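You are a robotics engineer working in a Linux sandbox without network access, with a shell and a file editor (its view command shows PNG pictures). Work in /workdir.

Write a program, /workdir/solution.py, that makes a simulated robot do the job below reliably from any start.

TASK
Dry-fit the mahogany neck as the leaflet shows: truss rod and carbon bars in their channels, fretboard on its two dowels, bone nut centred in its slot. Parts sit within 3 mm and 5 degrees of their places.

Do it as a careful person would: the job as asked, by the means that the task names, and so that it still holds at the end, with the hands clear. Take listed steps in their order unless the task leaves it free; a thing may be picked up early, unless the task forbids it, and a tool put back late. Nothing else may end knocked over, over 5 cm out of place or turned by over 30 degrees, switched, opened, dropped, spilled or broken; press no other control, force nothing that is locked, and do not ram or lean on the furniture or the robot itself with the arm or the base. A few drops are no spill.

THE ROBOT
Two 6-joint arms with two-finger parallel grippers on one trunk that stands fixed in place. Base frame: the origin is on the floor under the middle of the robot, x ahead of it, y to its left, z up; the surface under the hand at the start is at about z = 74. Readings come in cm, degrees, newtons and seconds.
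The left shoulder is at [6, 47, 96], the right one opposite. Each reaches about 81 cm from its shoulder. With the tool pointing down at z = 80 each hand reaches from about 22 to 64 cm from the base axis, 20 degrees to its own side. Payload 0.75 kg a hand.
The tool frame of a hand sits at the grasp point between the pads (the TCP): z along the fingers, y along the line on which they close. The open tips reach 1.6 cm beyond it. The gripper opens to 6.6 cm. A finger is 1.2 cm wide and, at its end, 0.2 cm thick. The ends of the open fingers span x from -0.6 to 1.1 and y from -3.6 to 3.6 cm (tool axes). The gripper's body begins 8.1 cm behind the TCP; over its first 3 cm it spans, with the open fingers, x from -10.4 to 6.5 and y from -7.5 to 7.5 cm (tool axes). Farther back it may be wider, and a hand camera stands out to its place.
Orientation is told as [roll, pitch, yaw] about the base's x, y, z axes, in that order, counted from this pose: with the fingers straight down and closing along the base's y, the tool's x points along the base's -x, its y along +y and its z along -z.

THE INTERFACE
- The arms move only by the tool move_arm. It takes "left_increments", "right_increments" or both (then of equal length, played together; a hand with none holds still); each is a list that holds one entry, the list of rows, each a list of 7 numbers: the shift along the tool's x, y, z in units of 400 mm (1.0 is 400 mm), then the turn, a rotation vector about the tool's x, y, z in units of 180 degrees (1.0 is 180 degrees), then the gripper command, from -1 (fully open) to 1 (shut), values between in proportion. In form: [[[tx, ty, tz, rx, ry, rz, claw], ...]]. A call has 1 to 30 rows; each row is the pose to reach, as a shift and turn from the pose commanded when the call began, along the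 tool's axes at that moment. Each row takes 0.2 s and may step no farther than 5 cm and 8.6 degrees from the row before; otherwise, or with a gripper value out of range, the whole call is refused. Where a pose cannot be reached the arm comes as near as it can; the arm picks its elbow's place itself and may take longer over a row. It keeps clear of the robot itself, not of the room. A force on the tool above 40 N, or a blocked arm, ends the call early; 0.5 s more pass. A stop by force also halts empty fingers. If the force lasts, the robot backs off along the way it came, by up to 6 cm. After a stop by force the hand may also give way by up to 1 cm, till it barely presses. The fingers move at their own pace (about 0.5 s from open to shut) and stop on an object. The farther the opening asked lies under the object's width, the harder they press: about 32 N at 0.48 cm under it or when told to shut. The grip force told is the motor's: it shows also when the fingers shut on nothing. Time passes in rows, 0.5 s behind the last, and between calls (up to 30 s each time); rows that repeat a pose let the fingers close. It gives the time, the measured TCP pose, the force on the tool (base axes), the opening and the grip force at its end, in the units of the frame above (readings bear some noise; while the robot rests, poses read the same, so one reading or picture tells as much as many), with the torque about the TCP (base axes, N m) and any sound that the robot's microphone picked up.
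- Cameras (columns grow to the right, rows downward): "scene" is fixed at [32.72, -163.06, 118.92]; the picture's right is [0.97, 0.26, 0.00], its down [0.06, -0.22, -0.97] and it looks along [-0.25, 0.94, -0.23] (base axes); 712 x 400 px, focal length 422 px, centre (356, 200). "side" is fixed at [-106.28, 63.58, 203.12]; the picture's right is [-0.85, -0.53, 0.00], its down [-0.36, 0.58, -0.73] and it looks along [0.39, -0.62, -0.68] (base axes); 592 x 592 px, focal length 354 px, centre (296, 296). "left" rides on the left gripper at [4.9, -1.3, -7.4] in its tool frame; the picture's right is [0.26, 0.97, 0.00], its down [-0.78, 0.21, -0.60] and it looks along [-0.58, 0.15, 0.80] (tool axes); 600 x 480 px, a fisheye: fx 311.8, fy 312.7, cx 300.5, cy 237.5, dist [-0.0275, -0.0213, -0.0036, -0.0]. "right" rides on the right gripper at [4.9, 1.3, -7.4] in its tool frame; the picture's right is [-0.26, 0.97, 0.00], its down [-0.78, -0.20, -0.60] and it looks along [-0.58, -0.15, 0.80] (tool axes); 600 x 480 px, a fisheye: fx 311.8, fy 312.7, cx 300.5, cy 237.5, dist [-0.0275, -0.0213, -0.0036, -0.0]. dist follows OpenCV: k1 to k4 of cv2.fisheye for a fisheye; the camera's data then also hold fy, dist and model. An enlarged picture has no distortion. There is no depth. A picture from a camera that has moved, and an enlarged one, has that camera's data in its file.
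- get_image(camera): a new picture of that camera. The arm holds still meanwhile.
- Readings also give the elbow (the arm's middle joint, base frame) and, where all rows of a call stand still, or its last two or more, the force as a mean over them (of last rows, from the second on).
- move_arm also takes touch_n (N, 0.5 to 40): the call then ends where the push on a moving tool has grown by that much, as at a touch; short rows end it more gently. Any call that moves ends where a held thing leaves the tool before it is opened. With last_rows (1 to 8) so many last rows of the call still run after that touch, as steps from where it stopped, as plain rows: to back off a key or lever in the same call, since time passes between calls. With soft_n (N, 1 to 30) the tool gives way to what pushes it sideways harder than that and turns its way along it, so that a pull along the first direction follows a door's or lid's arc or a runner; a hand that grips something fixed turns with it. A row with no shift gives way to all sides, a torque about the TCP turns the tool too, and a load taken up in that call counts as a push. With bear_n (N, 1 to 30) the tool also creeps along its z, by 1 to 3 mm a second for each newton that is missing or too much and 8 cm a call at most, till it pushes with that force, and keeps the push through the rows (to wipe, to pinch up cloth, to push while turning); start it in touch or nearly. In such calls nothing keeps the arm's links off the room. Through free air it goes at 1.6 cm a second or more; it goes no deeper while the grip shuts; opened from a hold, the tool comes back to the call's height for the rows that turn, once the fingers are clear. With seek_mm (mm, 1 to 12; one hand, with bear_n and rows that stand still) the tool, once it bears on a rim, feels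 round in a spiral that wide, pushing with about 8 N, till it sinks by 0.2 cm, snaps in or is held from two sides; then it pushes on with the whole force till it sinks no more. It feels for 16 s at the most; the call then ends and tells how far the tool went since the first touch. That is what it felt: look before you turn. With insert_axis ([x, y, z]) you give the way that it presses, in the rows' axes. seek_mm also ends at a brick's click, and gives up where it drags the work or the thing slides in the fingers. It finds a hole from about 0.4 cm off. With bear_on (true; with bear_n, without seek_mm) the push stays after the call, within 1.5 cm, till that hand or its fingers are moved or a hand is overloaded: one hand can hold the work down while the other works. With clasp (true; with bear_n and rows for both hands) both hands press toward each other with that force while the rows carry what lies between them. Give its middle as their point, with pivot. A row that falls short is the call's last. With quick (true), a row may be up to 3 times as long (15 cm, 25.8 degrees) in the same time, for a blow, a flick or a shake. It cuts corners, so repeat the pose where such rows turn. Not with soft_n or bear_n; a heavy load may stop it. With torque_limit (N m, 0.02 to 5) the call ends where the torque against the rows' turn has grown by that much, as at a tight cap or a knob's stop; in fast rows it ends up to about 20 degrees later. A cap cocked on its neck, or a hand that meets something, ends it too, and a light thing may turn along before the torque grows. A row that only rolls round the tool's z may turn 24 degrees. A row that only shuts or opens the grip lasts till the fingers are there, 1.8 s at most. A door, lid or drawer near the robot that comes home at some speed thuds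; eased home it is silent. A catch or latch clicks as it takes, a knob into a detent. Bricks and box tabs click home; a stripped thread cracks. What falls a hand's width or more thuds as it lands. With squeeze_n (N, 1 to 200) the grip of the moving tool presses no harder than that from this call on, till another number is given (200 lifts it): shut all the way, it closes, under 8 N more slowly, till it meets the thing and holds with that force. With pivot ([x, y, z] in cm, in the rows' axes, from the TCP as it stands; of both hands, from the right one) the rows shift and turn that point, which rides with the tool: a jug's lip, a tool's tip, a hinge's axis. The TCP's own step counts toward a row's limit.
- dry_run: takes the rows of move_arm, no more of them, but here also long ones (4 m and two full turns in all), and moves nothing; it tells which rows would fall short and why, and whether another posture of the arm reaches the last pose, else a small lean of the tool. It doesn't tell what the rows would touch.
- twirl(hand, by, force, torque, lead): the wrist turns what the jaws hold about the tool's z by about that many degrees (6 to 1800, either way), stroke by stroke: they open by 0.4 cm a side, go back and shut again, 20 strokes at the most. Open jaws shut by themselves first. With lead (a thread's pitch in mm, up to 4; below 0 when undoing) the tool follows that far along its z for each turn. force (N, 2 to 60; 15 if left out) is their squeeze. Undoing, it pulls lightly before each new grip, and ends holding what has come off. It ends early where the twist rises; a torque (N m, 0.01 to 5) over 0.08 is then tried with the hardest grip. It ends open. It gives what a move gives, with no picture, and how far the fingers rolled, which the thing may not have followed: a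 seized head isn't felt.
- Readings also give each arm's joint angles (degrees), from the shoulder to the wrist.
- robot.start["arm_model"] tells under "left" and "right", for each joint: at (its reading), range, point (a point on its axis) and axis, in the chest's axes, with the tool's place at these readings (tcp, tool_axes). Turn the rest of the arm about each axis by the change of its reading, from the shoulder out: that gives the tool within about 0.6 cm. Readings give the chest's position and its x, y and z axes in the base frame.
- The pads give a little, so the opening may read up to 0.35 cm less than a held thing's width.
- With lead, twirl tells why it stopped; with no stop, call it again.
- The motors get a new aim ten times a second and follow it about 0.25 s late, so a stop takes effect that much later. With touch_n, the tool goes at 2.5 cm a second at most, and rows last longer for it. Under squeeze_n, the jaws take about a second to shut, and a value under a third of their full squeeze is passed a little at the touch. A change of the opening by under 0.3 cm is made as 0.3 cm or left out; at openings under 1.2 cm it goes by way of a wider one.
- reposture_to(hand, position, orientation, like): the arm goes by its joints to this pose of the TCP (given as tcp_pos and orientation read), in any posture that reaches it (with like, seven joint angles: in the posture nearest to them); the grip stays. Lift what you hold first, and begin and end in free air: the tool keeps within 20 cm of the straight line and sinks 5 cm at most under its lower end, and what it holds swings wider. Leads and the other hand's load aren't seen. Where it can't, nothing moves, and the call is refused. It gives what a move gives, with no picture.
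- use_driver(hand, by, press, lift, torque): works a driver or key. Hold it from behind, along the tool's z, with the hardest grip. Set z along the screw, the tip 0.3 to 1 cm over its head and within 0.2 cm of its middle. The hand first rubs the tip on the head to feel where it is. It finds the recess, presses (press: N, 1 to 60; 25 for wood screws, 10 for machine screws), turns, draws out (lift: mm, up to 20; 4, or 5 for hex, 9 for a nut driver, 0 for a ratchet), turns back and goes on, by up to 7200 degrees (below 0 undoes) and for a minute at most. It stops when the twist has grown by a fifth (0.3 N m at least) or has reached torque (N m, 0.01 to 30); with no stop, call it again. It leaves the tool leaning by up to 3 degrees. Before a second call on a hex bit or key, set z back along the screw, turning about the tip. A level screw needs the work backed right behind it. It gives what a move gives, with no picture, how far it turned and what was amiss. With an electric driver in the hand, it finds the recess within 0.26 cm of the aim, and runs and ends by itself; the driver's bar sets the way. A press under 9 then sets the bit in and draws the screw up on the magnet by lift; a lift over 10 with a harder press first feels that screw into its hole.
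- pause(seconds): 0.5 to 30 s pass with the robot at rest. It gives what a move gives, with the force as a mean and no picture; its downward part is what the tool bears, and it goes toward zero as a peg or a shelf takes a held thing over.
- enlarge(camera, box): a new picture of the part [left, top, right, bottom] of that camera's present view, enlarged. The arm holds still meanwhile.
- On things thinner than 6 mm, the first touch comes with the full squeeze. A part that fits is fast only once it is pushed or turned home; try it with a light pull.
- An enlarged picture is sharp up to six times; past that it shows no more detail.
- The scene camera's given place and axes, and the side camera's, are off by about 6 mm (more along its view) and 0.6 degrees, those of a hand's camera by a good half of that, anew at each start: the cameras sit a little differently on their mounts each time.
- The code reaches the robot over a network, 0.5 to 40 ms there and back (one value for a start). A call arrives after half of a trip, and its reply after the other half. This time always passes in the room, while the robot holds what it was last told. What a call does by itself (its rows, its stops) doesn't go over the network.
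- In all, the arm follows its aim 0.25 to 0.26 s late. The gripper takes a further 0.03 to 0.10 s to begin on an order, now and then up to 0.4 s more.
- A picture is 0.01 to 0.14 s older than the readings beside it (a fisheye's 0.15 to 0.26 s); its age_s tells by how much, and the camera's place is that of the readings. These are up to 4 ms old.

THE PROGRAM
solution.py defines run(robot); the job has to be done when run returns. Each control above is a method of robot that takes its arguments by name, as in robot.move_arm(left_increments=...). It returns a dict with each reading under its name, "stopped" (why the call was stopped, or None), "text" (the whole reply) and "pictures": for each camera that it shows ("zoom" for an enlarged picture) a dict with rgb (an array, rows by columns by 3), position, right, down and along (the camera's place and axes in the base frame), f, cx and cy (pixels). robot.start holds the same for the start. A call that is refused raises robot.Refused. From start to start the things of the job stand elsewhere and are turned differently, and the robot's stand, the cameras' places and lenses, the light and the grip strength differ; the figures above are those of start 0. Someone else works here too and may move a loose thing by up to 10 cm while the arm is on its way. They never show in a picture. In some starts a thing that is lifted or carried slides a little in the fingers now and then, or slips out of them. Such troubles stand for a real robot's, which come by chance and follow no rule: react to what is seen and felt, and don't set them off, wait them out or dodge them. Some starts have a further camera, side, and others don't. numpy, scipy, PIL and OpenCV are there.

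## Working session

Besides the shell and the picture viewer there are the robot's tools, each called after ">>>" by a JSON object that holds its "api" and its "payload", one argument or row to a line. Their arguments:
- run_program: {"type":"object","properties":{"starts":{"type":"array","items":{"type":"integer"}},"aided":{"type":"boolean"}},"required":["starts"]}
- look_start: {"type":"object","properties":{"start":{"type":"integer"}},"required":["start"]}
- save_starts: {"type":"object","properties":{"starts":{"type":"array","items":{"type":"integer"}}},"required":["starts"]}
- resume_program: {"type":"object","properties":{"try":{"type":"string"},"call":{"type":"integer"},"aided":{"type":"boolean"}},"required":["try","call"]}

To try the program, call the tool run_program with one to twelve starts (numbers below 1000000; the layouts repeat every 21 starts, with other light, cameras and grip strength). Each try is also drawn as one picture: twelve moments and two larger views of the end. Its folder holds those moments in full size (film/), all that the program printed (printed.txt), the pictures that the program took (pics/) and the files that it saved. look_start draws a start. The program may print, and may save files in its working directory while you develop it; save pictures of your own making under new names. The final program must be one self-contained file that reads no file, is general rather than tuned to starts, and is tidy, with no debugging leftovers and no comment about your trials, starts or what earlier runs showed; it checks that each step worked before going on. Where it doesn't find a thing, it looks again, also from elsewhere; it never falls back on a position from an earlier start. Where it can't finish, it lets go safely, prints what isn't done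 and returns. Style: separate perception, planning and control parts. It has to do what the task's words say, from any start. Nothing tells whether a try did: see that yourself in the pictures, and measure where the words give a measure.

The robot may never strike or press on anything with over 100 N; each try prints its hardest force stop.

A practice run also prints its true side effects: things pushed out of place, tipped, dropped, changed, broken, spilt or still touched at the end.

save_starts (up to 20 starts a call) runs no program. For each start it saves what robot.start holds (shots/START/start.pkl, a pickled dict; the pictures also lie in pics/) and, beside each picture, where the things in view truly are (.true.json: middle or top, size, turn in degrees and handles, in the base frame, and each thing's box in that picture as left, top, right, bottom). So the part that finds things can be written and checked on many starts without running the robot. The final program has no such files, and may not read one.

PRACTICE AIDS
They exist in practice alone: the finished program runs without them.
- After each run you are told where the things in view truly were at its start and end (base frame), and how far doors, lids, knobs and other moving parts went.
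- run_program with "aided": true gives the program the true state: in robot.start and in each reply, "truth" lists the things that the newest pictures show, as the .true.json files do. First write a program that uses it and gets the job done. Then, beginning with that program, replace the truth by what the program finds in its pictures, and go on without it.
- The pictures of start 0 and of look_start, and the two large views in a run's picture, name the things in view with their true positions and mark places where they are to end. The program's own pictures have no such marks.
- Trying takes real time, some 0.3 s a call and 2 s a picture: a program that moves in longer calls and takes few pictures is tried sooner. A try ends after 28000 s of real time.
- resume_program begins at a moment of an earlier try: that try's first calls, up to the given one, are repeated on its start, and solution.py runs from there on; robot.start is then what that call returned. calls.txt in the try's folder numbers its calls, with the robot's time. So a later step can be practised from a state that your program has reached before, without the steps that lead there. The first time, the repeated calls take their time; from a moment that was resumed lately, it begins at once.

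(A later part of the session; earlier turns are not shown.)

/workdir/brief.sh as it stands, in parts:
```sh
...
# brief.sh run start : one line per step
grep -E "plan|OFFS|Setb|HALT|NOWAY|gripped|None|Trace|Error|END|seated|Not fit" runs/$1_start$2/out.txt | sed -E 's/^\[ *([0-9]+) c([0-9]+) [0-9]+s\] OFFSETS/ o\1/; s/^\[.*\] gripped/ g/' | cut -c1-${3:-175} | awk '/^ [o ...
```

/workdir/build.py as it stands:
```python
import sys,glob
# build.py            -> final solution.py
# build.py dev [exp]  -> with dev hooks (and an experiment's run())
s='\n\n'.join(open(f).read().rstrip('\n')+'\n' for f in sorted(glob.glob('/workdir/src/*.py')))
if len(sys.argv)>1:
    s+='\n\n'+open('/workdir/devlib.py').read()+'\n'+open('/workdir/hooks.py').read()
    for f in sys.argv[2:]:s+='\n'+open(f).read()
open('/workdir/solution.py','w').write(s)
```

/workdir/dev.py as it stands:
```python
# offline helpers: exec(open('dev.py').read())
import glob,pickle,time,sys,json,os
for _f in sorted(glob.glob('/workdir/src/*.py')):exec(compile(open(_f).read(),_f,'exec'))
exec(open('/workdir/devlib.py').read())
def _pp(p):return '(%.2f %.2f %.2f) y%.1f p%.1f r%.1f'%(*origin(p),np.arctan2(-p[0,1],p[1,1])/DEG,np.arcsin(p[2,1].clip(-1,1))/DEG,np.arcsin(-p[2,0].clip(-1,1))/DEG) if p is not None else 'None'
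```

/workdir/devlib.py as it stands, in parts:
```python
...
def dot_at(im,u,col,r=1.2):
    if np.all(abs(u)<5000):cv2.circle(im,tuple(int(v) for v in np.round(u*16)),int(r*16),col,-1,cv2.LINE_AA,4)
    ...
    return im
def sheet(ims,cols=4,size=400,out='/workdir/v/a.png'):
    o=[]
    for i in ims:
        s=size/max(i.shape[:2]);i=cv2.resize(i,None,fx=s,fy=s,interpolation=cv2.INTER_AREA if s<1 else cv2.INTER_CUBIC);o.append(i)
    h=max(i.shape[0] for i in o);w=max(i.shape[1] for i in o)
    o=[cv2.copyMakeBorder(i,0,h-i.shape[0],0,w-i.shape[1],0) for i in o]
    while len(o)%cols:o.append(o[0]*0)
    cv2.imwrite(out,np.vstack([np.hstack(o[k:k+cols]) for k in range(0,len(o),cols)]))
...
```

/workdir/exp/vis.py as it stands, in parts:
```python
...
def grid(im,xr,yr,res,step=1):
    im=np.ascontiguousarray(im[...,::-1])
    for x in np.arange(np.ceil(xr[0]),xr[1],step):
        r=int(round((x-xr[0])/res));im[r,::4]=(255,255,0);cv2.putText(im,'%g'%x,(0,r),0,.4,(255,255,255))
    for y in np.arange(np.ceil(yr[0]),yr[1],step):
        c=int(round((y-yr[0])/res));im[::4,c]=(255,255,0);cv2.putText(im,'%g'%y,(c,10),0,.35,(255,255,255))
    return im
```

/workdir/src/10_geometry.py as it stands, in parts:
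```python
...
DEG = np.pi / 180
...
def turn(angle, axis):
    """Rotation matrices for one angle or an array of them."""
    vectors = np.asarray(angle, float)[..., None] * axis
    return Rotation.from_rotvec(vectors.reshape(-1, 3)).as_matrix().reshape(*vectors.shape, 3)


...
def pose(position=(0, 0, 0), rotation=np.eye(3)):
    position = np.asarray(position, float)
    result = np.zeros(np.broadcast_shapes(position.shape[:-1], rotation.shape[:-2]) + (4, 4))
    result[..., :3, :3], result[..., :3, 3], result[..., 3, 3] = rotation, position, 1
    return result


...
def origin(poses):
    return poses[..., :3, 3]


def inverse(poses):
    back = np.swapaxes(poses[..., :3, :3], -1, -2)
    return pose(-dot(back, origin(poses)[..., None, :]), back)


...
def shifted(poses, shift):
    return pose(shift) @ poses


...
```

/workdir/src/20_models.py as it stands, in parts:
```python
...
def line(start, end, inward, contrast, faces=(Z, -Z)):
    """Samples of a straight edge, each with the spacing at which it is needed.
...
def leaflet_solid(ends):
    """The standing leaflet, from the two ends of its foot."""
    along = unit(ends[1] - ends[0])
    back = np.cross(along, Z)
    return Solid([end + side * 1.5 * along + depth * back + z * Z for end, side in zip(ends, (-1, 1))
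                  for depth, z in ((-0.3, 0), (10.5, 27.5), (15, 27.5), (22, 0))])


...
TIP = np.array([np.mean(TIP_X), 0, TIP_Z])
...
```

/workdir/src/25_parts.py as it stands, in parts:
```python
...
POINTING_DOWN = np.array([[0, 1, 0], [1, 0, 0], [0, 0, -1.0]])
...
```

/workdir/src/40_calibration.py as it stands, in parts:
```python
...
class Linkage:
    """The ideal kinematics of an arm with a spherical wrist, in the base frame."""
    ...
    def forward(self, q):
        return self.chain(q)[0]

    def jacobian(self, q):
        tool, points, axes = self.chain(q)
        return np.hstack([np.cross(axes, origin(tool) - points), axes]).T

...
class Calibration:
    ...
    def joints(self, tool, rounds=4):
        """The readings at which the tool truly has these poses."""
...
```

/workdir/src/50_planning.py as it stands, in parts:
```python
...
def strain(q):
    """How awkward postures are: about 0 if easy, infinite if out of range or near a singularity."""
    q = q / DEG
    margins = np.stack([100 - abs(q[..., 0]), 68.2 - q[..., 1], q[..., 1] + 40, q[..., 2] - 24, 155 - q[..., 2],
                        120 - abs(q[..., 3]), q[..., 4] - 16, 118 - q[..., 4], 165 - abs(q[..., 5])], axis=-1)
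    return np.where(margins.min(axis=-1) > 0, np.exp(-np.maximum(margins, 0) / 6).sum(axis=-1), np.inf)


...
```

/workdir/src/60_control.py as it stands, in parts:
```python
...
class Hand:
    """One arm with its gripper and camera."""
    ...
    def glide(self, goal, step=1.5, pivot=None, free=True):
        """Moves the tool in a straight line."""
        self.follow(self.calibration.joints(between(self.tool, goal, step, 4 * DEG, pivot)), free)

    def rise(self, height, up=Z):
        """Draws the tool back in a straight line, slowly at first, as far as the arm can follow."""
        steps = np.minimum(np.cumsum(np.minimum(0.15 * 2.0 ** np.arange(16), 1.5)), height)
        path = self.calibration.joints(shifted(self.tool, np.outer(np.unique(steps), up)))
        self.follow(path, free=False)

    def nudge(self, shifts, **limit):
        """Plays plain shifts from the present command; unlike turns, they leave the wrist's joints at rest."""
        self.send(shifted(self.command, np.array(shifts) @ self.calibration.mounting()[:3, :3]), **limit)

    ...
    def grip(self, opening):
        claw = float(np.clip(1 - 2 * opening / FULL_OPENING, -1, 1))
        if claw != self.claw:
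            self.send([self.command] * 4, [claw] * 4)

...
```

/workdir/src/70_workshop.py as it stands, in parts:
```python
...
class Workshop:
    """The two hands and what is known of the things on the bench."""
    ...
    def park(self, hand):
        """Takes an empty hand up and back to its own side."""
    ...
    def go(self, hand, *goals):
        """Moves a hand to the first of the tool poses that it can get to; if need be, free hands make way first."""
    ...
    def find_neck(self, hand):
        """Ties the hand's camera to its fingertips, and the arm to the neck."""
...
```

```bash
cd /workdir; for s in 13 10; do echo "== $s"; grep -E "plan|probe|start|felt|OFFS|Setb|pressed|NECK|HALT" runs/028_start$s/out.txt | sed -E 's/^\[ *([0-9]+) c[0-9]+ [0-9]+s\]//' | cut -c1-140; done
```

```text
== 13
 plan dowel right cost 0.2 tip [0 0 0.3] z [0 0 -1] y [1 0 0] q [54 45 78 -2 58 -118] [18 28 106 -2 47 1] to (1.25 -29.21 2.80) y110.0
 start [0.06 -0.01 1.15]
 start [0.02 0.02 0.88]
 probe None [-0.07 0.05 0.91] 0.91 0.90 0.89 0.87 0.69 0.63 0.48 0.21 [0.26 0.16 0.21]
 probe 0 [-0.08 0.07 0.77] 0.79 0.80 0.67 0.30 0.25 0.25 [0.14 0.12 0.25]
 probe 180 [-0.21 0.04 1.23] 1.23 1.24 1.20 1.13 1.00 0.67 0.33 0.29 [-0.07 0 0.29]
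 probe 90 [-0.44 -0.1 1.11] 1.17 1.19 1.00 0.74 0.48 0.45 [-0.21 0.03 0.45]
 probe 270 [-0.45 0.04 1.32] 1.30 1.25 1.21 1.00 0.78 0.51 0.50 [-0.27 -0.01 0.5]
 probe 45 [-0.44 0.18 1.56] 1.55 1.43 1.18 0.87 0.86 0.86 [-0.06 0.35 0.86]
 probe 225 [-0.6 0.21 0.86] 0.86 0.85 0.85 0.83 0.73 0.61 0.37 0.12 [-0.01 0.38 0.12]
 probe 135 [-1.02 0.17 0.66] 0.67 0.67 0.59 0.17 0.12 [-0.59 0.44 0.12]
 probe 315 [-0.67 0.12 1.38] 1.38 1.39 1.15 0.82 0.54 0.22 0.13 [-0.16 0.2 0.13]
 probe None [-0.61 0.03 1.28] 1.27 1.25 1.23 1.04 0.76 0.43 0.17 0.13 [-0.17 0.24 0.13]
 felt [-0.17 0.24 0.13]
 felt [-0.03 0.3 0.13]
 OFFSETS [0.21 0.07 -0.09] [0.26 0.04 -0.09]
 pressed [-0.17 0.44 -0.12]
 OFFSETS [0.18 -0.04 -0.11] [0.18 0.02 -0.11]
 plan dowel left cost 0.2 tip [0 0 0.3] z [0 0 -1] y [1 0 0] q [-51 37 95 -2 47 -126] [-45 49 66 -3 63 -116] to (1.25 13.15 2.80) y160.0
 start [0.01 0.02 1.08]
 start [0.02 0.03 0.78]
 probe None [-0.13 0.05 0.83] 0.84 0.84 0.83 0.79 0.78 0.73 0.70 [0.05 0.01 0.7]
 probe 0 [-0.14 0.07 0.88] 0.88 0.76 0.75 0.72 0.68 0.65 [0.03 -0.01 0.65]
 probe 180 [-0.07 0.08 0.7] 0.69 0.68 0.67 0.67 0.66 0.65 [-0.05 0.06 0.65]
 probe 90 [-0.17 0.09 0.81] 0.80 0.75 0.70 0.68 0.67 0.66 [-0.08 0.06 0.66]
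 probe 270 [-0.14 0.11 1.53] 1.38 1.16 1.11 1.03 0.89 0.87 [0.1 -0.04 0.87]
 probe 45 [0.1 -0.04 0.87] 0.86 0.85 0.78 0.72 0.67 0.56 0.28 0.13 [0.09 -0.1 0.13]
 probe 225 [-0.05 0.04 0.2] 0.19 0.18 0.17 0.16 0.16 0.13 [0.01 -0.01 0.13]
 probe 135 [-0.1 0.05 0.28] 0.30 0.30 0.30 0.27 0.26 0.18 0.17 [-0.08 0.02 0.17]
 probe 315 [-0.22 0.06 1.06] 1.06 1.05 0.71 0.65 0.65 0.63 [0.02 -0.04 0.63]
 probe None [-0.12 0.06 0.8] 0.80 0.74 0.67 0.67 0.66 0.65 [-0.06 0.07 0.65]
 felt [-0.06 0.07 0.65]
 felt [0.04 -0.04 0.58]
 felt [0.07 -0.07 0.54]
 felt [0.07 -0.11 0.34]
 felt [0.09 -0.12 0.14]
 OFFSETS [0.02 -0.01 0.17] [0.04 -0.04 0.17]
== 10
 plan dowel right cost 0.3 tip [0 0 0.3] z [0 0 -1] y [1 0 0] q [47 49 70 2 62 -128] [3 32 99 2 50 -55] to (1.25 -29.21 2.80) y150.0
 start [-0.03 0.02 1.11]
 start [-0.03 -0.01 0.86]
 probe None [-0.09 0.03 0.92] 0.93 0.92 0.86 0.85 0.75 0.63 0.44 0.31 [0.05 -0.02 0.31]
 probe 0 [-0.14 0 0.93] 0.94 0.81 0.58 0.36 0.35 0.34 [0.11 0 0.34]
 probe 180 [-0.21 0.01 1.38] 1.38 1.37 1.33 1.25 1.14 0.75 0.45 0.38 [-0.07 0.01 0.38]
 probe 90 [-0.26 0.02 1.21] 1.23 1.23 1.23 0.95 0.68 0.43 0.42 [0.03 0.01 0.42]
 probe 270 [-0.2 0.02 1.02] 1.03 1.04 1.03 1.01 0.80 0.53 0.44 0.44 [0.02 -0.02 0.44]
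 probe 45 [-0.22 -0.03 1.19] 1.21 1.19 1.16 0.83 0.53 0.47 0.47 [0.05 -0.01 0.47]
 probe 225 [-0.22 0.01 1.22] 1.21 1.19 1.13 1.09 1.01 0.75 0.47 0.47 [-0.09 -0.05 0.47]
 probe 135 [-0.23 -0.05 1.02] 1.04 1.02 0.97 0.88 0.73 0.51 0.50 [-0.11 -0.04 0.5]
 probe 315 [-0.22 -0.02 1.46] 1.50 1.33 1.18 0.82 0.58 0.52 0.49 [0.06 -0.05 0.49]
 probe None [-0.17 -0.03 1.23] 1.20 1.12 1.11 1.02 0.80 0.53 0.51 [0.04 -0.06 0.51]
 felt [0.04 -0.06 0.51]
 felt [0.08 -0.08 0.45]
 felt [0.13 -0.04 0.25]
 felt [0.13 -0.04 0.06]
 OFFSETS [0.11 0.06 0.09] [0.05 0.11 0.09]
 plan dowel left cost 0.8 tip [0 -0.22 0.43] z [0 -0.5 -0.87] y [1 0 0] q [-30 36 103 -43 52 121] [-47 55 59 -4 37 2] to (1.25 13.15 2.80) y
 start [0.11 -0.04 1.25]
 start [0.21 -0.12 1.27]
 start [-0.03 0.02 1.23]
 start [0.19 -0.19 1.25]
 start [0.05 -0.1 1.25]
 start [0.28 -0.3 1.31]
 start [-0.08 0.11 1.18]
 start [0.07 -0.1 1.21]
 start [-0.06 0.06 1.21]
 start [-0.09 0.12 0.95]
 probe None [-0.09 0.12 0.95] 0.94 0.94 0.85 0.68 0.56 0.30 0.29 [0.24 -0.29 0.29]
 probe 0 [0.04 -0.12 0.74] 0.82 0.71 0.48 0.44 0.41 0.29 0.28 [0.27 -0.29 0.28]
 probe 180 [0.07 -0.13 0.44] 0.46 0.48 0.49 0.49 0.49 0.49 [0.07 -0.13 0.49]
 probe 90 [-0.18 -0.02 0.94] 0.95 0.96 0.95 0.90 0.90 0.80 0.65 0.65 [-0.07 -0.01 0.65]
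 probe 270 [-0.04 0.04 1.61] 1.30 1.30 1.32 1.31 1.33 1.33 [0.42 -0.49 1.33]
 probe 45 [0.47 -0.55 1.33] 1.33 1.32 1.33 1.32 1.30 1.32 [0.84 -0.89 1.32]
 probe 225 [0.89 -0.93 1.3] 1.31 1.30 1.23 1.17 1.11 1.01 0.93 0.80 [1.59 -1.71 0.8]
 probe 135 [1.09 -1.22 0.79] 0.78 0.78 0.76 0.50 0.35 0.35 [1.22 -1.43 0.35]
 probe 315 [0.85 -1.05 0.32] 0.33 0.33 0.30 0.30 0.32 0.31 [1.4 -1.59 0.31]
 probe None [1.18 -0.58 0.31] 0.30 0.30 0.29 0.29 0.31 0.31 [1.33 -0.77 0.31]
 felt [1.33 -0.77 0.31]
 OFFSETS [-0.04 0.01 -0.55] [0.01 0 -0.55]
 pressed [-0.15 -0.16 -0.13]
Setback: the dowel is not where it should be.
```

```bash
cd /workdir; python3 -c "
import json,numpy as np
L=json.load(open('exp/layouts.json'))
for s in('0','5'):print({k:[np.array(p)[:2,3].round(0).tolist() for p in v] for k,v in L[s].items() if k in('dowel','nut')},np.array(L[s]['block'])[:2,3])"
cat > exp/stiff.py <<'EOF'
def run(robot):
    W=Workshop(robot);h=W.hands[1];W.park(W.hands[0]);W.find_neck(h);W.leaflet=leaflet_solid(np.array([(25,-35,0),(25,35,0)]))
    LOG=[];rd=Hand.read
    def read(s,r):
        rd(s,r)
        if s is h:LOG.append((h.linkage.inverse(h.command),h.q.copy(),np.r_[r['left_ft_force'],r['left_torque']]))
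    Hand.read=read
    for spot,yaw,pitch in(((-8,33,0),0,0),((-8,33,0),0,35),((-8,33,0),90,35),((-8,33,0),90,-30),((6.5,33,0),0,-35)):
        R=turn(yaw*DEG,Z)@POINTING_DOWN@turn(pitch*DEG,Y)
        if not np.isfinite(strain(h.calibration.joints(pose(spot,R)))):R=turn(np.pi,Z)@turn(yaw*DEG,Z)@POINTING_DOWN@turn(-pitch*DEG,Y)
        tool=pose(spot-R@TIP,R)
        try:
            W.go(h,shifted(tool,3*Z));h.grip(0);h.glide(shifted(tool,.6*Z))
            for k in range(5):h.nudge([-.2*Z,-.4*Z,-.4*Z])
            for d in(X,-X,-X,X,Y,-Y,-Y,Y):h.nudge([.25*d,.5*d,.5*d])
            h.rise(4)
        except Trouble as e:print(e);h.rise(4)
    pickle.dump((LOG,robot.start),open('stiff.pkl','wb'))
EOF
python3 build.py dev exp/stiff.py
```

```text
{'dowel': [[-20.0, 15.0], [-21.0, 18.0]], 'nut': [[-7.0, 32.0]]} [-13.5  24.4]
{'dowel': [[-21.0, 33.0], [-5.0, 21.0]], 'nut': [[-10.0, 5.0]]} [-13.5  24.4]
```

>>> {"api": "run_program", "payload": {
  "starts": [0,5]
}}

```text
start 0: the program ran to its end; ended at 103 s after 71 calls; force stops 2, the hardest at 40 N; side effects: none; picture: runs/029_start0/film.png
truly, at the start (base frame, cm): blue truss rod middle [42.0, -28.9, 75.8], turned -89.0 degrees; carbon bar middle [33.6, -29.0, 75.7], turned -89.0 degrees; carbon bar middle [37.8, -28.9, 75.7], turned -89.0 degrees; dotted fretboard middle [63.4, -23.4, 75.7], turned -89.0 degrees; black dowel middle [33.5, -0.2, 74.9], turned -146.0 degrees; black dowel middle [32.4, 2.4, 74.9], turned 121.0 degrees; bone top nut middle [46.0, 16.7, 74.6], turned 89.0 degrees; dowel block middle [39.5, 9.0, 75.0], turned -90.0 degrees; rod rest middle [37.8, -28.9, 74.8], turned -89.0 degrees; mahogany neck middle [53.0, -15.4, 76.0], turned -90.0 degrees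; gold speed knob middle [43.5, -57.3, 76.5], turned 90.0 degrees; gold speed knob middle [37.7, -57.3, 76.5], turned 90.0 degrees; thumbwheel post middle [49.3, -57.5, 76.5], turned 90.0 degrees; tailpiece stud middle [54.5, -57.5, 76.3], turned 90.0 degrees; cream switch tip middle [43.5, -62.5, 77.0], turned 90.0 degrees; gold speed knob middle [37.7, -62.5, 76.5], turned 90.0 degrees
truly, at the end (base frame, cm): blue truss rod middle [42.0, -28.9, 75.8], turned -89.0 degrees; carbon bar middle [33.6, -29.0, 75.7], turned -89.0 degrees; carbon bar middle [37.8, -28.9, 75.7], turned -89.0 degrees; dotted fretboard middle [63.4, -23.4, 75.7], turned -89.0 degrees; black dowel middle [33.5, -0.2, 74.9], turned -146.0 degrees; black dowel middle [32.4, 2.4, 74.9], turned 121.0 degrees; bone top nut middle [46.5, 16.6, 74.6], turned 89.0 degrees; brown pickup box lid flap middle [49.5, 31.2, 74.1], turned to 0.0 degrees (shut 90.0, open 0.0); dowel block middle [39.5, 9.0, 75.0], turned -90.0 degrees; brown pickup box left lid wing middle [60.7, 40.7, 74.1], turned to 0.0 degrees (shut 90.0, open 0.0); brown pickup box lid middle [49.5, 41.0, 74.1], turned to 0.0 degrees (shut 90.0, open 0.0); rod rest middle [37.8, -28.9, 74.8], turned -89.0 degrees; gold speed knob middle [37.7, -57.3, 76.5], turned 90.0 degrees; brown pickup box right lid wing middle [38.3, 40.7, 74.1], turned to 0.0 degrees (shut 90.0, open 0.0); brown pickup box left back ear middle [61.8, 51.4, 74.1], turned to 0.0 degrees (shut 90.0, open 0.0); gold speed knob middle [43.5, -57.3, 76.5], turned 90.0 degrees
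truly, parts that move: brown pickup box lid flap turns from 90 (shut) to 0 (open) degrees: 0 at the start, 0 to 0 on the way, 0 at the end; brown pickup box lid turns from 90 (shut) to 0 (open) degrees: 0 at the start, 0 to 0 on the way, 0 at the end; brown pickup box right lid wing turns from 90 (shut) to 0 (open) degrees: 0 at the start, 0 to 0 on the way, 0 at the end; brown pickup box left lid wing turns from 90 (shut) to 0 (open) degrees: 0 at the start, 0 to 0 on the way, 0 at the end; brown pickup box back wall turns from 90 (shut) to 0 (open) degrees: -0 at the start, -0 to -0 on the way, -0 at the end; brown pickup box right back ear turns from 90 (shut) to 0 (open) degrees: 0 at the start, 0 to 0 on the way, 0 at the end; brown pickup box left back ear turns from 90 (shut) to 0 (open) degrees: 0 at the start, 0 to 0 on the way, 0 at the end

start 5: the program ran to its end; ended at 74 s after 45 calls; force stops 2, the hardest at 42 N; side effects: none; picture: runs/029_start5/film.png
truly, at the start (base frame, cm): blue truss rod middle [49.9, -21.6, 75.8], turned -93.0 degrees; carbon bar middle [41.5, -21.2, 75.7], turned -93.0 degrees; carbon bar middle [45.7, -21.4, 75.7], turned -93.0 degrees; dotted fretboard middle [69.5, -21.9, 75.7], turned -90.0 degrees; black dowel middle [37.0, 18.0, 74.9], turned 50.0 degrees; black dowel middle [52.6, 5.7, 74.9], turned 41.0 degrees; bone top nut middle [47.7, -10.7, 75.5], turned -96.0 degrees; dowel block middle [44.5, 9.0, 75.0], turned -90.0 degrees; rod rest middle [45.7, -21.4, 74.8], turned -93.0 degrees; mahogany neck middle [58.0, -15.4, 76.0], turned -90.0 degrees; brown pickup box lid flap middle [54.5, 31.2, 74.1], turned to 0.0 degrees (shut 90.0, open 0.0)
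truly, at the end (base frame, cm): blue truss rod middle [49.9, -21.6, 75.8], turned -93.0 degrees; carbon bar middle [41.5, -21.2, 75.7], turned -93.0 degrees; carbon bar middle [45.7, -21.4, 75.7], turned -93.0 degrees; dotted fretboard middle [69.5, -21.9, 75.7], turned -90.0 degrees; black dowel middle [37.0, 18.0, 74.9], turned 50.0 degrees; bone top nut middle [47.7, -10.7, 75.5], turned -96.0 degrees; gold speed knob middle [42.7, -57.3, 76.5], turned 90.0 degrees; brown pickup box right lid wing middle [43.2, 40.7, 74.1], turned to 0.0 degrees (shut 90.0, open 0.0); brown pickup box right back ear middle [42.2, 51.4, 74.1], turned to 0.0 degrees (shut 90.0, open 0.0); gold speed knob middle [42.7, -62.5, 76.5], turned 90.0 degrees; gold speed knob middle [48.5, -57.3, 76.5], turned 90.0 degrees; rod rest middle [45.7, -21.4, 74.8], turned -93.0 degrees; cream switch tip middle [48.5, -62.5, 77.0], turned 90.0 degrees; gold speed knob middle [42.7, -67.7, 76.5], turned 90.0 degrees; thumbwheel post middle [54.3, -57.5, 76.5], turned 90.0 degrees; brown pickup box right side middle [42.2, 62.2, 74.1], turned to 0.0 degrees (shut 90.0, open 0.0)
truly, parts that move: brown pickup box lid flap turns from 90 (shut) to 0 (open) degrees: 0 at the start, 0 to 0 on the way, 0 at the end; brown pickup box right lid wing turns from 90 (shut) to 0 (open) degrees: 0 at the start, 0 to 0 on the way, 0 at the end; brown pickup box lid turns from 90 (shut) to 0 (open) degrees: 0 at the start, 0 to 0 on the way, 0 at the end; brown pickup box left lid wing turns from 90 (shut) to 0 (open) degrees: 0 at the start, 0 to 0 on the way, 0 at the end; brown pickup box back wall turns from 90 (shut) to 0 (open) degrees: -0 at the start, -0 to -0 on the way, -0 at the end; brown pickup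 box right back ear turns from 90 (shut) to 0 (open) degrees: 0 at the start, 0 to 0 on the way, 0 at the end; brown pickup box right side turns from 90 (shut) to 0 (open) degrees: 0 at the start, 0 to 0 on the way, 0 at the end
```

```bash
cd /workdir; cat > exp/stiff2.py <<'EOF'
exec(open('/workdir/dev.py').read())
for s in(0,5):
    LOG,st=pickle.load(open(f'/workdir/runs/029_start{s}/stiff.pkl','rb'))
    L=Linkage(st['arm_model']['left'],np.array(st['chest position']))
    E=np.array([c-q for c,q,w in LOG]);T=np.array([L.jacobian(q).T@(w*[1,1,1,100,100,100])/100 for c,q,w in LOG])
    ok=abs(E).max(1)<.12
    print(s,len(LOG),ok.sum())
    for j in range(6):
        A=np.c_[E[ok,j],np.ones(ok.sum())];k=np.linalg.lstsq(A,-T[ok,j],rcond=None)[0]
        print(' J%d K %.1f Nm/rad  off %.2f  resid %.2f  range %.2f Nm'%(j+1,*k,np.std(A@k+T[ok,j]),np.ptp(T[ok,j])))
    if s==0:
        for (c,q,w),e in list(zip(LOG,E))[2:24]:print((e/DEG).round(1),w[:3],origin(L.forward(q)).round(2))
EOF
python3 exp/stiff2.py
```

```text
0 59 59
 J1 K 57.4 Nm/rad  off -0.11  resid 0.63  range 3.65 Nm
 J2 K 112.9 Nm/rad  off 1.94  resid 2.58  range 11.67 Nm
 J3 K 62.0 Nm/rad  off -0.25  resid 1.70  range 7.81 Nm
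 J4 K 17.3 Nm/rad  off -0.21  resid 0.43  range 2.44 Nm
 J5 K 77.8 Nm/rad  off -0.69  resid 1.54  range 10.21 Nm
 J6 K 1.6 Nm/rad  off -0.00  resid 0.07  range 0.32 Nm
[ 0.3  0.6 -0.4  0.6 -0.1 -0.6] [-4.7  3.4  2.1] [44.81 17.69 76.04]
[ 0.2  0.6 -0.4  0.6 -0.1 -0.6] [-3.6  2.1  1. ] [44.89 17.7  75.69]
[ 0.2  1.  -0.4  0.6 -0.6 -0.6] [-7.1  6.2  8.7] [44.91 17.7  75.68]
[ 0.2  1.5 -0.4  0.6 -1.  -0.6] [-9.5  7.1 15.1] [44.92 17.7  75.67]
[ 0.2  2.  -0.4  0.6 -1.5 -0.5] [-13.1   9.9  21.6] [44.93 17.7  75.67]
[ 0.2  2.5 -0.4  0.6 -1.9 -0.5] [-17.6  11.9  28.5] [44.94 17.69 75.66]
[ 0.6  2.7 -0.9  0.5 -2.4 -0.1] [-0.6  0.   0.5] [44.89 17.63 75.69]
[ 0.  -1.1 -0.4  0.   0.  -0.1] [-1.   0.3 -2.7] [44.89 17.83 79.47]
[-0.4  0.4 -0.4  0.1  0.2 -0.2] [-7.   8.1  2.6] [45.11 17.25 77.72]
[-0.3  0.5 -0.   0.7 -0.3 -0.7] [-7.8  9.   3.7] [44.84 16.9  75.48]
[-0.3  1.  -0.2  0.7 -0.6 -0.5] [-5.2  6.5  6.7] [44.85 16.9  75.48]
[-0.2  1.2  0.1  0.6 -1.3 -0.6] [-10.7  11.1  12.2] [44.86 16.89 75.47]
[-0.2  1.5  0.1  0.5 -1.8 -0.7] [-13.2  12.   16.5] [44.86 16.89 75.46]
[-0.1  1.9  0.1  0.3 -2.2 -0.7] [-14.   12.1  22.9] [44.87 16.88 75.45]
[-0.1  2.2  0.   0.  -2.7 -0.8] [-14.8  12.4  25.6] [44.88 16.88 75.44]
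[ 0.3  2.2 -0.3  0.  -3.1 -0.2] [-21.1  17.3  27.9] [44.95 16.83 75.4 ]
[-0.   1.5  1.3 -0.1 -3.6 -0.8] [-4.5  2.3 24.1] [44.95 16.85 75.41]
[-0.4  1.6  1.4 -0.3 -2.8 -0.8] [-0.1 -0.3 22.1] [44.92 16.88 75.42]
[ 0.   2.3 -0.1 -0.2 -2.4 -0.1] [-14.8  13.3  25.4] [44.93 16.86 75.42]
[ 0.4  1.9  0.9 -0.  -2.5 -0.3] [-3.  -1.  21.1] [44.92 16.87 75.42]
[ 0.   2.5 -0.5 -0.2 -2.  -0.2] [-14.6  11.8  25.1] [44.93 16.86 75.42]
[-0.3  2.4 -0.6 -0.4 -2.7 -0.2] [-18.9  17.2  26.8] [44.96 16.82 75.41]
5 33 33
 J1 K 12.7 Nm/rad  off 0.19  resid 0.27  range 1.34 Nm
 J2 K 88.9 Nm/rad  off 1.30  resid 2.30  range 11.57 Nm
 J3 K 99.8 Nm/rad  off -0.40  resid 0.92  range 3.97 Nm
 J4 K -1.0 Nm/rad  off 0.08  resid 0.12  range 0.57 Nm
 J5 K 80.4 Nm/rad  off 0.24  resid 1.10  range 5.42 Nm
 J6 K 1.4 Nm/rad  off 0.00  resid 0.04  range 0.15 Nm
```

```bash
cd /workdir; cat > exp/stiff2.py <<'EOF'
exec(open('/workdir/dev.py').read())
from scipy.optimize import least_squares
for s in(0,5):
    LOG,st=pickle.load(open(f'/workdir/runs/029_start{s}/stiff.pkl','rb'))
    L=Linkage(st['arm_model']['left'],np.array(st['chest position']))
    E=np.array([c-q for c,q,w in LOG]);T=np.array([L.jacobian(q).T@(w*[1,1,1,100,100,100])/100 for c,q,w in LOG]);F=np.array([w[:3] for c,q,w in LOG])
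    ok=(F[1:,2]>5)&(F[:-1,2]>5)
    dE,dT=np.diff(E,axis=0)[ok],np.diff(T,axis=0)[ok]
    print(s,ok.sum())
    for j in range(6):
        k=least_squares(lambda k:dE[:,j]*k+dT[:,j],[50.],loss='soft_l1',f_scale=.1).x[0]
        print(' J%d K %.1f  resid %.2f of %.2f'%(j+1,k,np.median(abs(dE[:,j]*k+dT[:,j])),np.median(abs(dT[:,j]))))
EOF
python3 exp/stiff2.py
```

```text
0 32
 J1 K 36.3  resid 0.49 of 0.49
 J2 K 160.3  resid 0.91 of 1.54
 J3 K 170.0  resid 0.60 of 1.35
 J4 K 20.5  resid 0.12 of 0.14
 J5 K 93.2  resid 0.54 of 1.19
 J6 K 8.4  resid 0.02 of 0.04
5 6
 J1 K -43.0  resid 0.18 of 0.21
 J2 K 247.9  resid 0.36 of 2.05
 J3 K 188.2  resid 0.32 of 0.42
 J4 K 23.9  resid 0.08 of 0.09
 J5 K 92.9  resid 0.21 of 0.73
 J6 K 7.5  resid 0.01 of 0.02
```

```bash
cd /workdir; cat > exp/stiff2.py <<'EOF'
exec(open('/workdir/dev.py').read())
import matplotlib;matplotlib.use('Agg');import matplotlib.pyplot as P
f,A=P.subplots(2,3,figsize=(13,7))
for s in(0,5):
    LOG,st=pickle.load(open(f'/workdir/runs/029_start{s}/stiff.pkl','rb'))
    L=Linkage(st['arm_model']['left'],np.array(st['chest position']))
    E=np.array([c-q for c,q,w in LOG]);T=np.array([L.jacobian(q).T@(w*[1,1,1,100,100,100])/100 for c,q,w in LOG]);F=np.array([w[:3] for c,q,w in LOG])
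    for j,a in enumerate(A.ravel()):a.plot(E[:,j]/DEG,-T[:,j],'.-',lw=.3);a.set_title('J%d'%(j+1));a.grid(True)
P.tight_layout();P.savefig('/workdir/v/a.png',dpi=80)
EOF
python3 exp/stiff2.py
```

```text
Traceback (most recent call last):
  File "/workdir/exp/stiff2.py", line 2, in <module>
    import matplotlib;matplotlib.use('Agg');import matplotlib.pyplot as P
    ^^^^^^^^^^^^^^^^^
ModuleNotFoundError: No module named 'matplotlib'
```

```bash
cd /workdir; cat > exp/stiff2.py <<'EOF'
exec(open('/workdir/dev.py').read())
im=np.full((700,1200,3),255,np.uint8)
for s,col in((0,(255,0,0)),(5,(0,0,255))):
    LOG,st=pickle.load(open(f'/workdir/runs/029_start{s}/stiff.pkl','rb'))
    L=Linkage(st['arm_model']['left'],np.array(st['chest position']))
    E=np.array([c-q for c,q,w in LOG])/DEG;T=-np.array([L.jacobian(q).T@(w*[1,1,1,100,100,100])/100 for c,q,w in LOG])
    for j in range(6):
        o=np.array([200+400*(j%3),175+350*(j//3)]);sc=np.array([50,-15*(1,1,1,5,2,20)[j]])
        cv2.line(im,tuple(o-(190,0)),tuple(o+(190,0)),(0,0,0));cv2.line(im,tuple(o-(0,170)),tuple(o+(0,170)),(0,0,0))
        for e,t in zip(E[:,j],T[:,j]):dot_at(im,o+sc*(e,t),col,3)
        for k in(50,100,200,400):cv2.line(im,tuple(o),tuple((o+sc*(np.array([1,k*DEG/(1,1,1,5,2,20)[j]]))*1.5).astype(int)),(0,160,0))
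cv2.imwrite('/workdir/v/a.png',im)
EOF
python3 exp/stiff2.py
```

```text
(no output)
```

View /workdir/v/a.png

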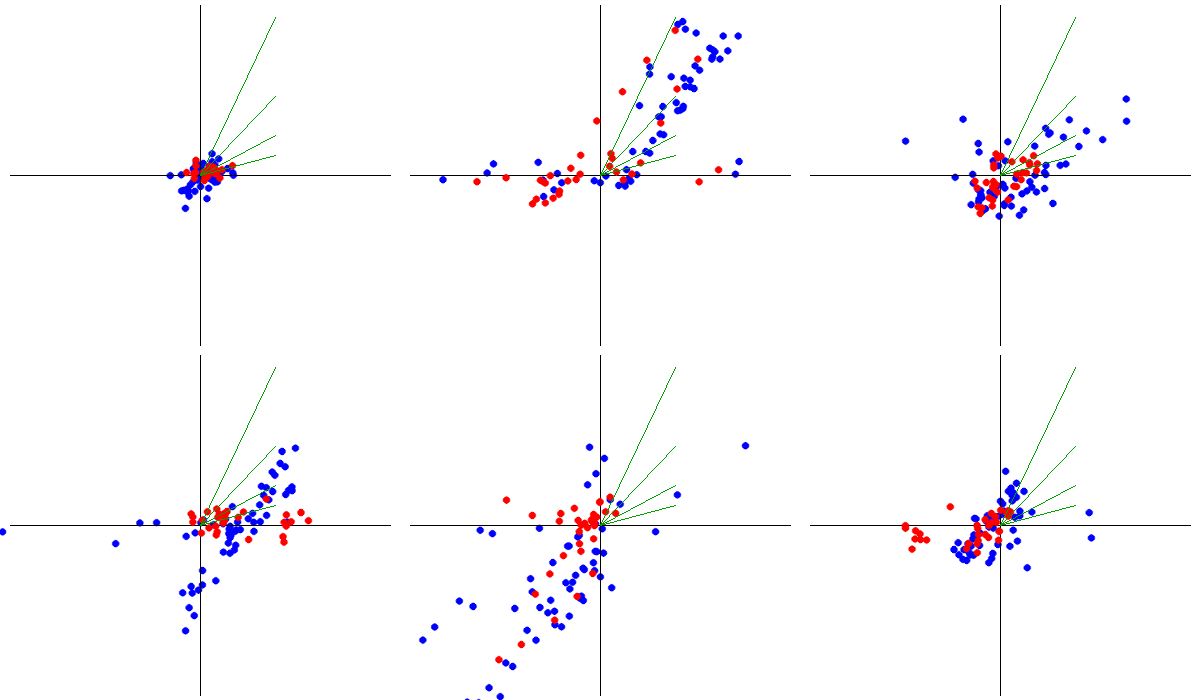

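```bash
cd /workdir; cat > exp/stiff2.py <<'EOF'
exec(open('/workdir/dev.py').read())
for s in(0,):
    LOG,st=pickle.load(open(f'/workdir/runs/029_start{s}/stiff.pkl','rb'))
    L=Linkage(st['arm_model']['left'],np.array(st['chest position']))
    for i,(c,q,w) in enumerate(LOG):
        if i<2 or i>45:continue
        T=-L.jacobian(q).T@(w*[1,1,1,100,100,100])/100;e=(c-q)/DEG
        print(i,' '.join('%5.1f/%5.1f'%(e[j],T[j]) for j in(0,1,2,3,4)),w[3:].round(1),'q',(q/DEG).round()[[1,2,3,4]] if i in(2,11,27,43) else '')
EOF
python3 exp/stiff2.py
```

```text
2   0.3/  0.1   0.6/ -0.2  -0.4/ -1.8   0.6/ -0.1  -0.1/ -1.2 [ 0.1  0.  -0.1] q [43. 84. -3. 54.]
3   0.2/  0.3   0.6/ -0.4  -0.4/ -1.4   0.6/ -0.0  -0.1/ -0.9 [ 0.1 -0.  -0.1] q 
4   0.2/ -0.3   1.0/  2.3  -0.4/ -1.5   0.6/ -0.2  -0.6/ -1.9 [ 0.1 -0.  -0.1] q 
5   0.2/  0.1   1.5/  4.9  -0.4/ -1.0   0.6/ -0.1  -1.0/ -2.5 [ 0.2 -0.  -0. ] q 
6   0.2/  0.0   2.0/  7.0  -0.4/ -1.3   0.6/ -0.2  -1.5/ -3.5 [ 0.2  0.  -0. ] q 
7   0.2/  0.5   2.5/  9.3  -0.4/ -1.6   0.6/ -0.0  -1.9/ -4.6 [0.4 0.1 0. ] q 
8   0.6/  0.2   2.7/  0.1  -0.9/ -0.1   0.5/  0.1  -2.4/ -0.2 [ 0.   0.1 -0. ] q 
9   0.0/  0.2  -1.1/ -1.4  -0.4/ -1.0   0.0/  0.0   0.0/ -0.1 [-0.1 -0.  -0.1] q 
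10  -0.4/ -1.0   0.4/ -0.7  -0.4/ -2.4   0.1/  0.1   0.2/ -2.1 [-0.1  0.1 -0.1] q 
11  -0.3/ -1.1   0.5/ -0.7  -0.0/ -2.7   0.7/ -0.1  -0.3/ -2.5 [ 0.1  0.  -0. ] q [64. 48. 20. 95.]
12  -0.3/ -0.9   1.0/  1.5  -0.2/ -1.1   0.7/ -0.3  -0.6/ -2.1 [ 0.   0.1 -0.1] q 
13  -0.2/ -1.0   1.2/  2.8   0.1/ -2.0   0.6/ -0.4  -1.3/ -3.8 [-0.   0.  -0.1] q 
14  -0.2/ -0.6   1.5/  4.3   0.1/ -1.9   0.5/ -0.4  -1.8/ -4.7 [ 0.   0.1 -0.1] q 
15  -0.1/ -0.4   1.9/  7.3   0.1/ -0.8   0.3/ -0.7  -2.2/ -5.4 [ 0.   0.  -0.1] q 
16  -0.1/ -0.3   2.2/  8.4   0.0/ -0.6   0.0/ -0.8  -2.7/ -5.9 [ 0.1  0.1 -0.1] q 
17   0.3/ -0.4   2.2/  7.9  -0.3/ -2.2   0.0/ -0.6  -3.1/ -7.6 [0.1 0.  0. ] q 
18  -0.0/  0.3   1.5/ 10.1   1.3/  2.6  -0.1/ -1.2  -3.6/ -3.8 [0.6 0.4 0.2] q 
19  -0.4/  0.0   1.6/ 10.3   1.4/  3.7  -0.3/ -1.4  -2.8/ -2.5 [0.4 0.4 0.1] q 
20   0.0/ -0.7   2.3/  8.3  -0.1/ -0.7  -0.2/ -0.9  -2.4/ -5.9 [0. 0. 0.] q 
21   0.4/  1.1   1.9/  9.5   0.9/  3.1  -0.0/ -0.9  -2.5/ -2.7 [0.4 0.3 0.2] q 
22   0.0/ -0.2   2.5/  8.3  -0.5/ -0.5  -0.2/ -0.8  -2.0/ -5.7 [ 0.1 -0.   0. ] q 
23  -0.3/ -1.0   2.4/  7.8  -0.6/ -1.9  -0.4/ -0.9  -2.7/ -7.1 [ 0.1 -0.  -0. ] q 
24   0.0/  0.6   1.7/  9.8   1.0/  2.8  -0.2/ -1.1  -3.3/ -3.4 [0.5 0.3 0.2] q 
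25   0.1/  0.8  -1.2/  0.9   1.0/  2.8   0.8/ -0.1  -0.2/  2.6 [-0.1 -0.   0.1] q 
26   0.3/  0.7  -0.0/ -0.5   0.2/ -1.4   0.7/  0.0  -0.3/ -1.5 [0.1 0.  0. ] q 
27   0.2/ -0.1   0.8/  4.7   0.1/  2.2   1.2/  0.5  -0.5/ -0.4 [0.1 0.  0. ] q [ 69.  37. -20. 105.]
28   0.2/  0.5   1.2/  3.9   0.0/ -0.6   1.3/  0.4  -0.8/ -3.4 [ 0.1 -0.1  0.1] q 
29   0.2/ -0.0   1.7/  5.9  -0.1/  1.0   1.3/  0.5  -1.1/ -2.9 [ 0.2  0.1 -0. ] q 
30   0.2/ -0.2   2.2/  7.8  -0.4/  2.1   1.4/  0.7  -1.2/ -2.7 [ 0.2  0.1 -0. ] q 
31   0.2/ -0.8   2.8/  9.3  -0.7/  3.8   1.5/  0.7  -1.4/ -1.8 [ 0.3  0.1 -0. ] q 
32   0.3/ -0.4  -2.3/  0.2  -1.9/  2.3  -0.9/  0.0   2.9/  2.7 [-0.  -0.1 -0.1] q 
33  -0.1/  0.1  -3.2/ -0.3  -0.4/  1.6  -1.7/ -0.2   1.5/  1.0 [ 0.1  0.1 -0. ] q 
34  -0.1/ -0.1  -2.1/  0.8  -0.6/  0.1  -4.0/ -0.1   1.1/ -0.2 [ 0.1  0.  -0. ] q 
35   0.3/ -0.1   0.5/  0.4   0.4/ -1.2   0.3/  0.0  -0.6/ -0.7 [ 0.1  0.  -0.1] q 
36   0.3/ -0.4   0.6/  1.6   0.6/ -0.4   0.7/ -0.1  -0.7/ -0.7 [ 0.1  0.  -0. ] q 
37   0.3/  0.1   1.2/  3.9   0.5/ -1.0   1.0/  0.1  -1.0/ -1.2 [ 0.   0.2 -0.1] q 
38   0.4/  0.3   1.7/  6.5   0.5/ -2.3   1.2/  0.3  -1.4/ -2.2 [ 0.   0.3 -0.1] q 
39   0.5/  0.5   2.2/  8.5   0.4/ -2.6   1.4/  0.3  -1.7/ -2.8 [ 0.1  0.4 -0.1] q 
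40   0.7/  0.0   2.8/  0.9   0.3/ -0.2   1.7/  0.0  -2.2/ -0.3 [-0.  0.  0.] q 
41   0.2/  0.6  -0.9/ -1.0  -0.0/  0.6  -1.2/  0.0   0.4/  0.7 [-0. -0.  0.] q 
42   0.2/  0.9   0.1/ -0.0  -0.1/ -1.4  -0.1/ -0.1  -0.3/ -1.4 [ 0.   0.1 -0. ] q 
43   0.2/  1.5  -0.1/ -0.3   0.2/ -2.0  -0.3/ -0.1  -0.7/ -1.9 [0.1 0.1 0. ] q [ 59.  55. -40.  62.]
44  -0.1/  0.8   0.5/ -0.5   1.0/ -1.9   0.7/ -0.3  -0.5/ -1.7 [0.1 0.1 0. ] q 
45  -0.0/  0.5   0.7/  0.1   0.9/ -0.9   1.1/ -0.1   0.1/ -0.9 [0. 0. 0.] q 
```

```bash
cd /workdir; sed -n '/plan dowel left/,/probe/p' runs/028_start10/out.txt | grep -v "look" | sed -E 's/ c[0-9]+ [0-9]+s//' | cut -c1-150 | head -34
```

```text
[ 70] plan dowel left cost 0.8 tip [0 -0.22 0.43] z [0 -0.5 -0.87] y [1 0 0] q [-30 36 103 -43 52 121] [-47 55 59 -4 37 2] to (1.25 13.15 2.80) y40.0
[ 74] measure dowel sup 0.97/181 x 0.98/60 (-11.97 31.90 0.83) y-33.9 p0.4 r0.2 d [0.05 -0.01 -0.06][0.2 -0.2 0.5] w 3.41 T[-12 31.8 0.9] y241 t0
      land 23/3 13/-16 15/-5 16/-17 13/11      land 13/4 23/25 4/-5
[ 75] gripped 0.43 33N
[ 79] measure dowel sup 0.80/105 x 0.87/38 (1.32 13.39 5.21) y40.2 p0.8 r-0.6 d [0.05 -0.04 0.06][0.2 0 -0.1] w 0.46 T[1.3 13.4 5.2] y-39 t1
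      land 8/-47 19/-68 9/-1
[ 83] measure dowel sup 0.95/102 x 0.95/38 (1.06 13.29 4.51) y40.1 p-0.9 r0.2 d [-0.04 0.03 0.03][-0.6 -0.2 -0.1] w 0.46 T[1.1 13.3 4.5] y-39 t1
      land 20/-36 7/-9 11/9 19/-30 10/13 7/25 7/10 11/-2 10/-17 8/-12 16/-5 21/55 16/-31 12/-21 11/-17
[ 84] hover [0.11 -0.06 0.32] [0.09 -0.03 0.32]
[ 84] start [0.11 -0.04 1.25]
[ 84] start [0.21 -0.12 1.27]
      land 34/-47 107/-201 10/11
[ 88] measure dowel sup 0.76/84 x 0.76/38 (1.32 13.30 4.27) y39.6 p-4.5 r-0.1 d [0.13 -0.13 0.03][-2.2 -1.9 0.1] w 0.46 T[1.3 13.4 4.2] y-38 t11
      land 21/-12 25/4 18/-8 16/3 19/-53 17/15 15/7 16/16 18/25 7/7 15/-13 11/-19 11/4
[ 89] hover [-0.01 0 0.11] [-0.11 0.11 0.11]
[ 89] start [-0.03 0.02 1.23]
[ 89] start [0.19 -0.19 1.25]
      land 19/8 64/-43 22/-11 15/-12 9/-7
[ 93] measure dowel sup 0.68/87 x 0.70/40 (1.27 13.34 4.53) y39.8 p-3.3 r-0.3 d [0.05 -0.09 0.06][-2.4 -2.4 0.1] w 0.46 T[1.3 13.4 4.4] y-37 t15
      land 22/-38 17/-14 10/12 8/6
[ 94] hover [-0.01 -0.01 0.09] [-0.08 0.06 0.09]
[ 94] start [0.05 -0.1 1.25]
[ 94] start [0.28 -0.3 1.31]
      land 13/-41 35/-6 35/-50 19/-5 2/7
[ 98] measure dowel sup 0.77/90 x 0.70/40 (1.34 13.29 4.29) y39.7 p-2.3 r-0.9 d [0.03 -0.04 -0.04][-1.3 -2.1 0] w 0.46 T[1.3 13.4 4.3] y-37 t12
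      land 16/-14 11/-55 15/-11 15/20 14/9 9/-9 21/16 8/1 9/-18
[ 99] hover [-0.01 0.04 0.33] [-0.08 0.09 0.33]
[ 99] start [-0.08 0.11 1.18]
[ 99] start [0.07 -0.1 1.21]
      land 32/-27 11/-12 10/-48 11/13
[103] measure dowel sup 0.75/91 x 0.82/38 (1.24 13.27 4.45) y40.1 p-3.3 r-0.7 d [0.08 -0.11 0.07][-1.6 -2.9 0.1] w 0.46 T[1.2 13.3 4.4] y-37 t19
      land 15/-30 22/-21 21/-34 20/31 20/0 14/-11 12/12 6/11 6/-20
[104] hover [0.04 -0.01 0.35] [-0.05 0.06 0.34]
[104] start [-0.06 0.06 1.21]
```

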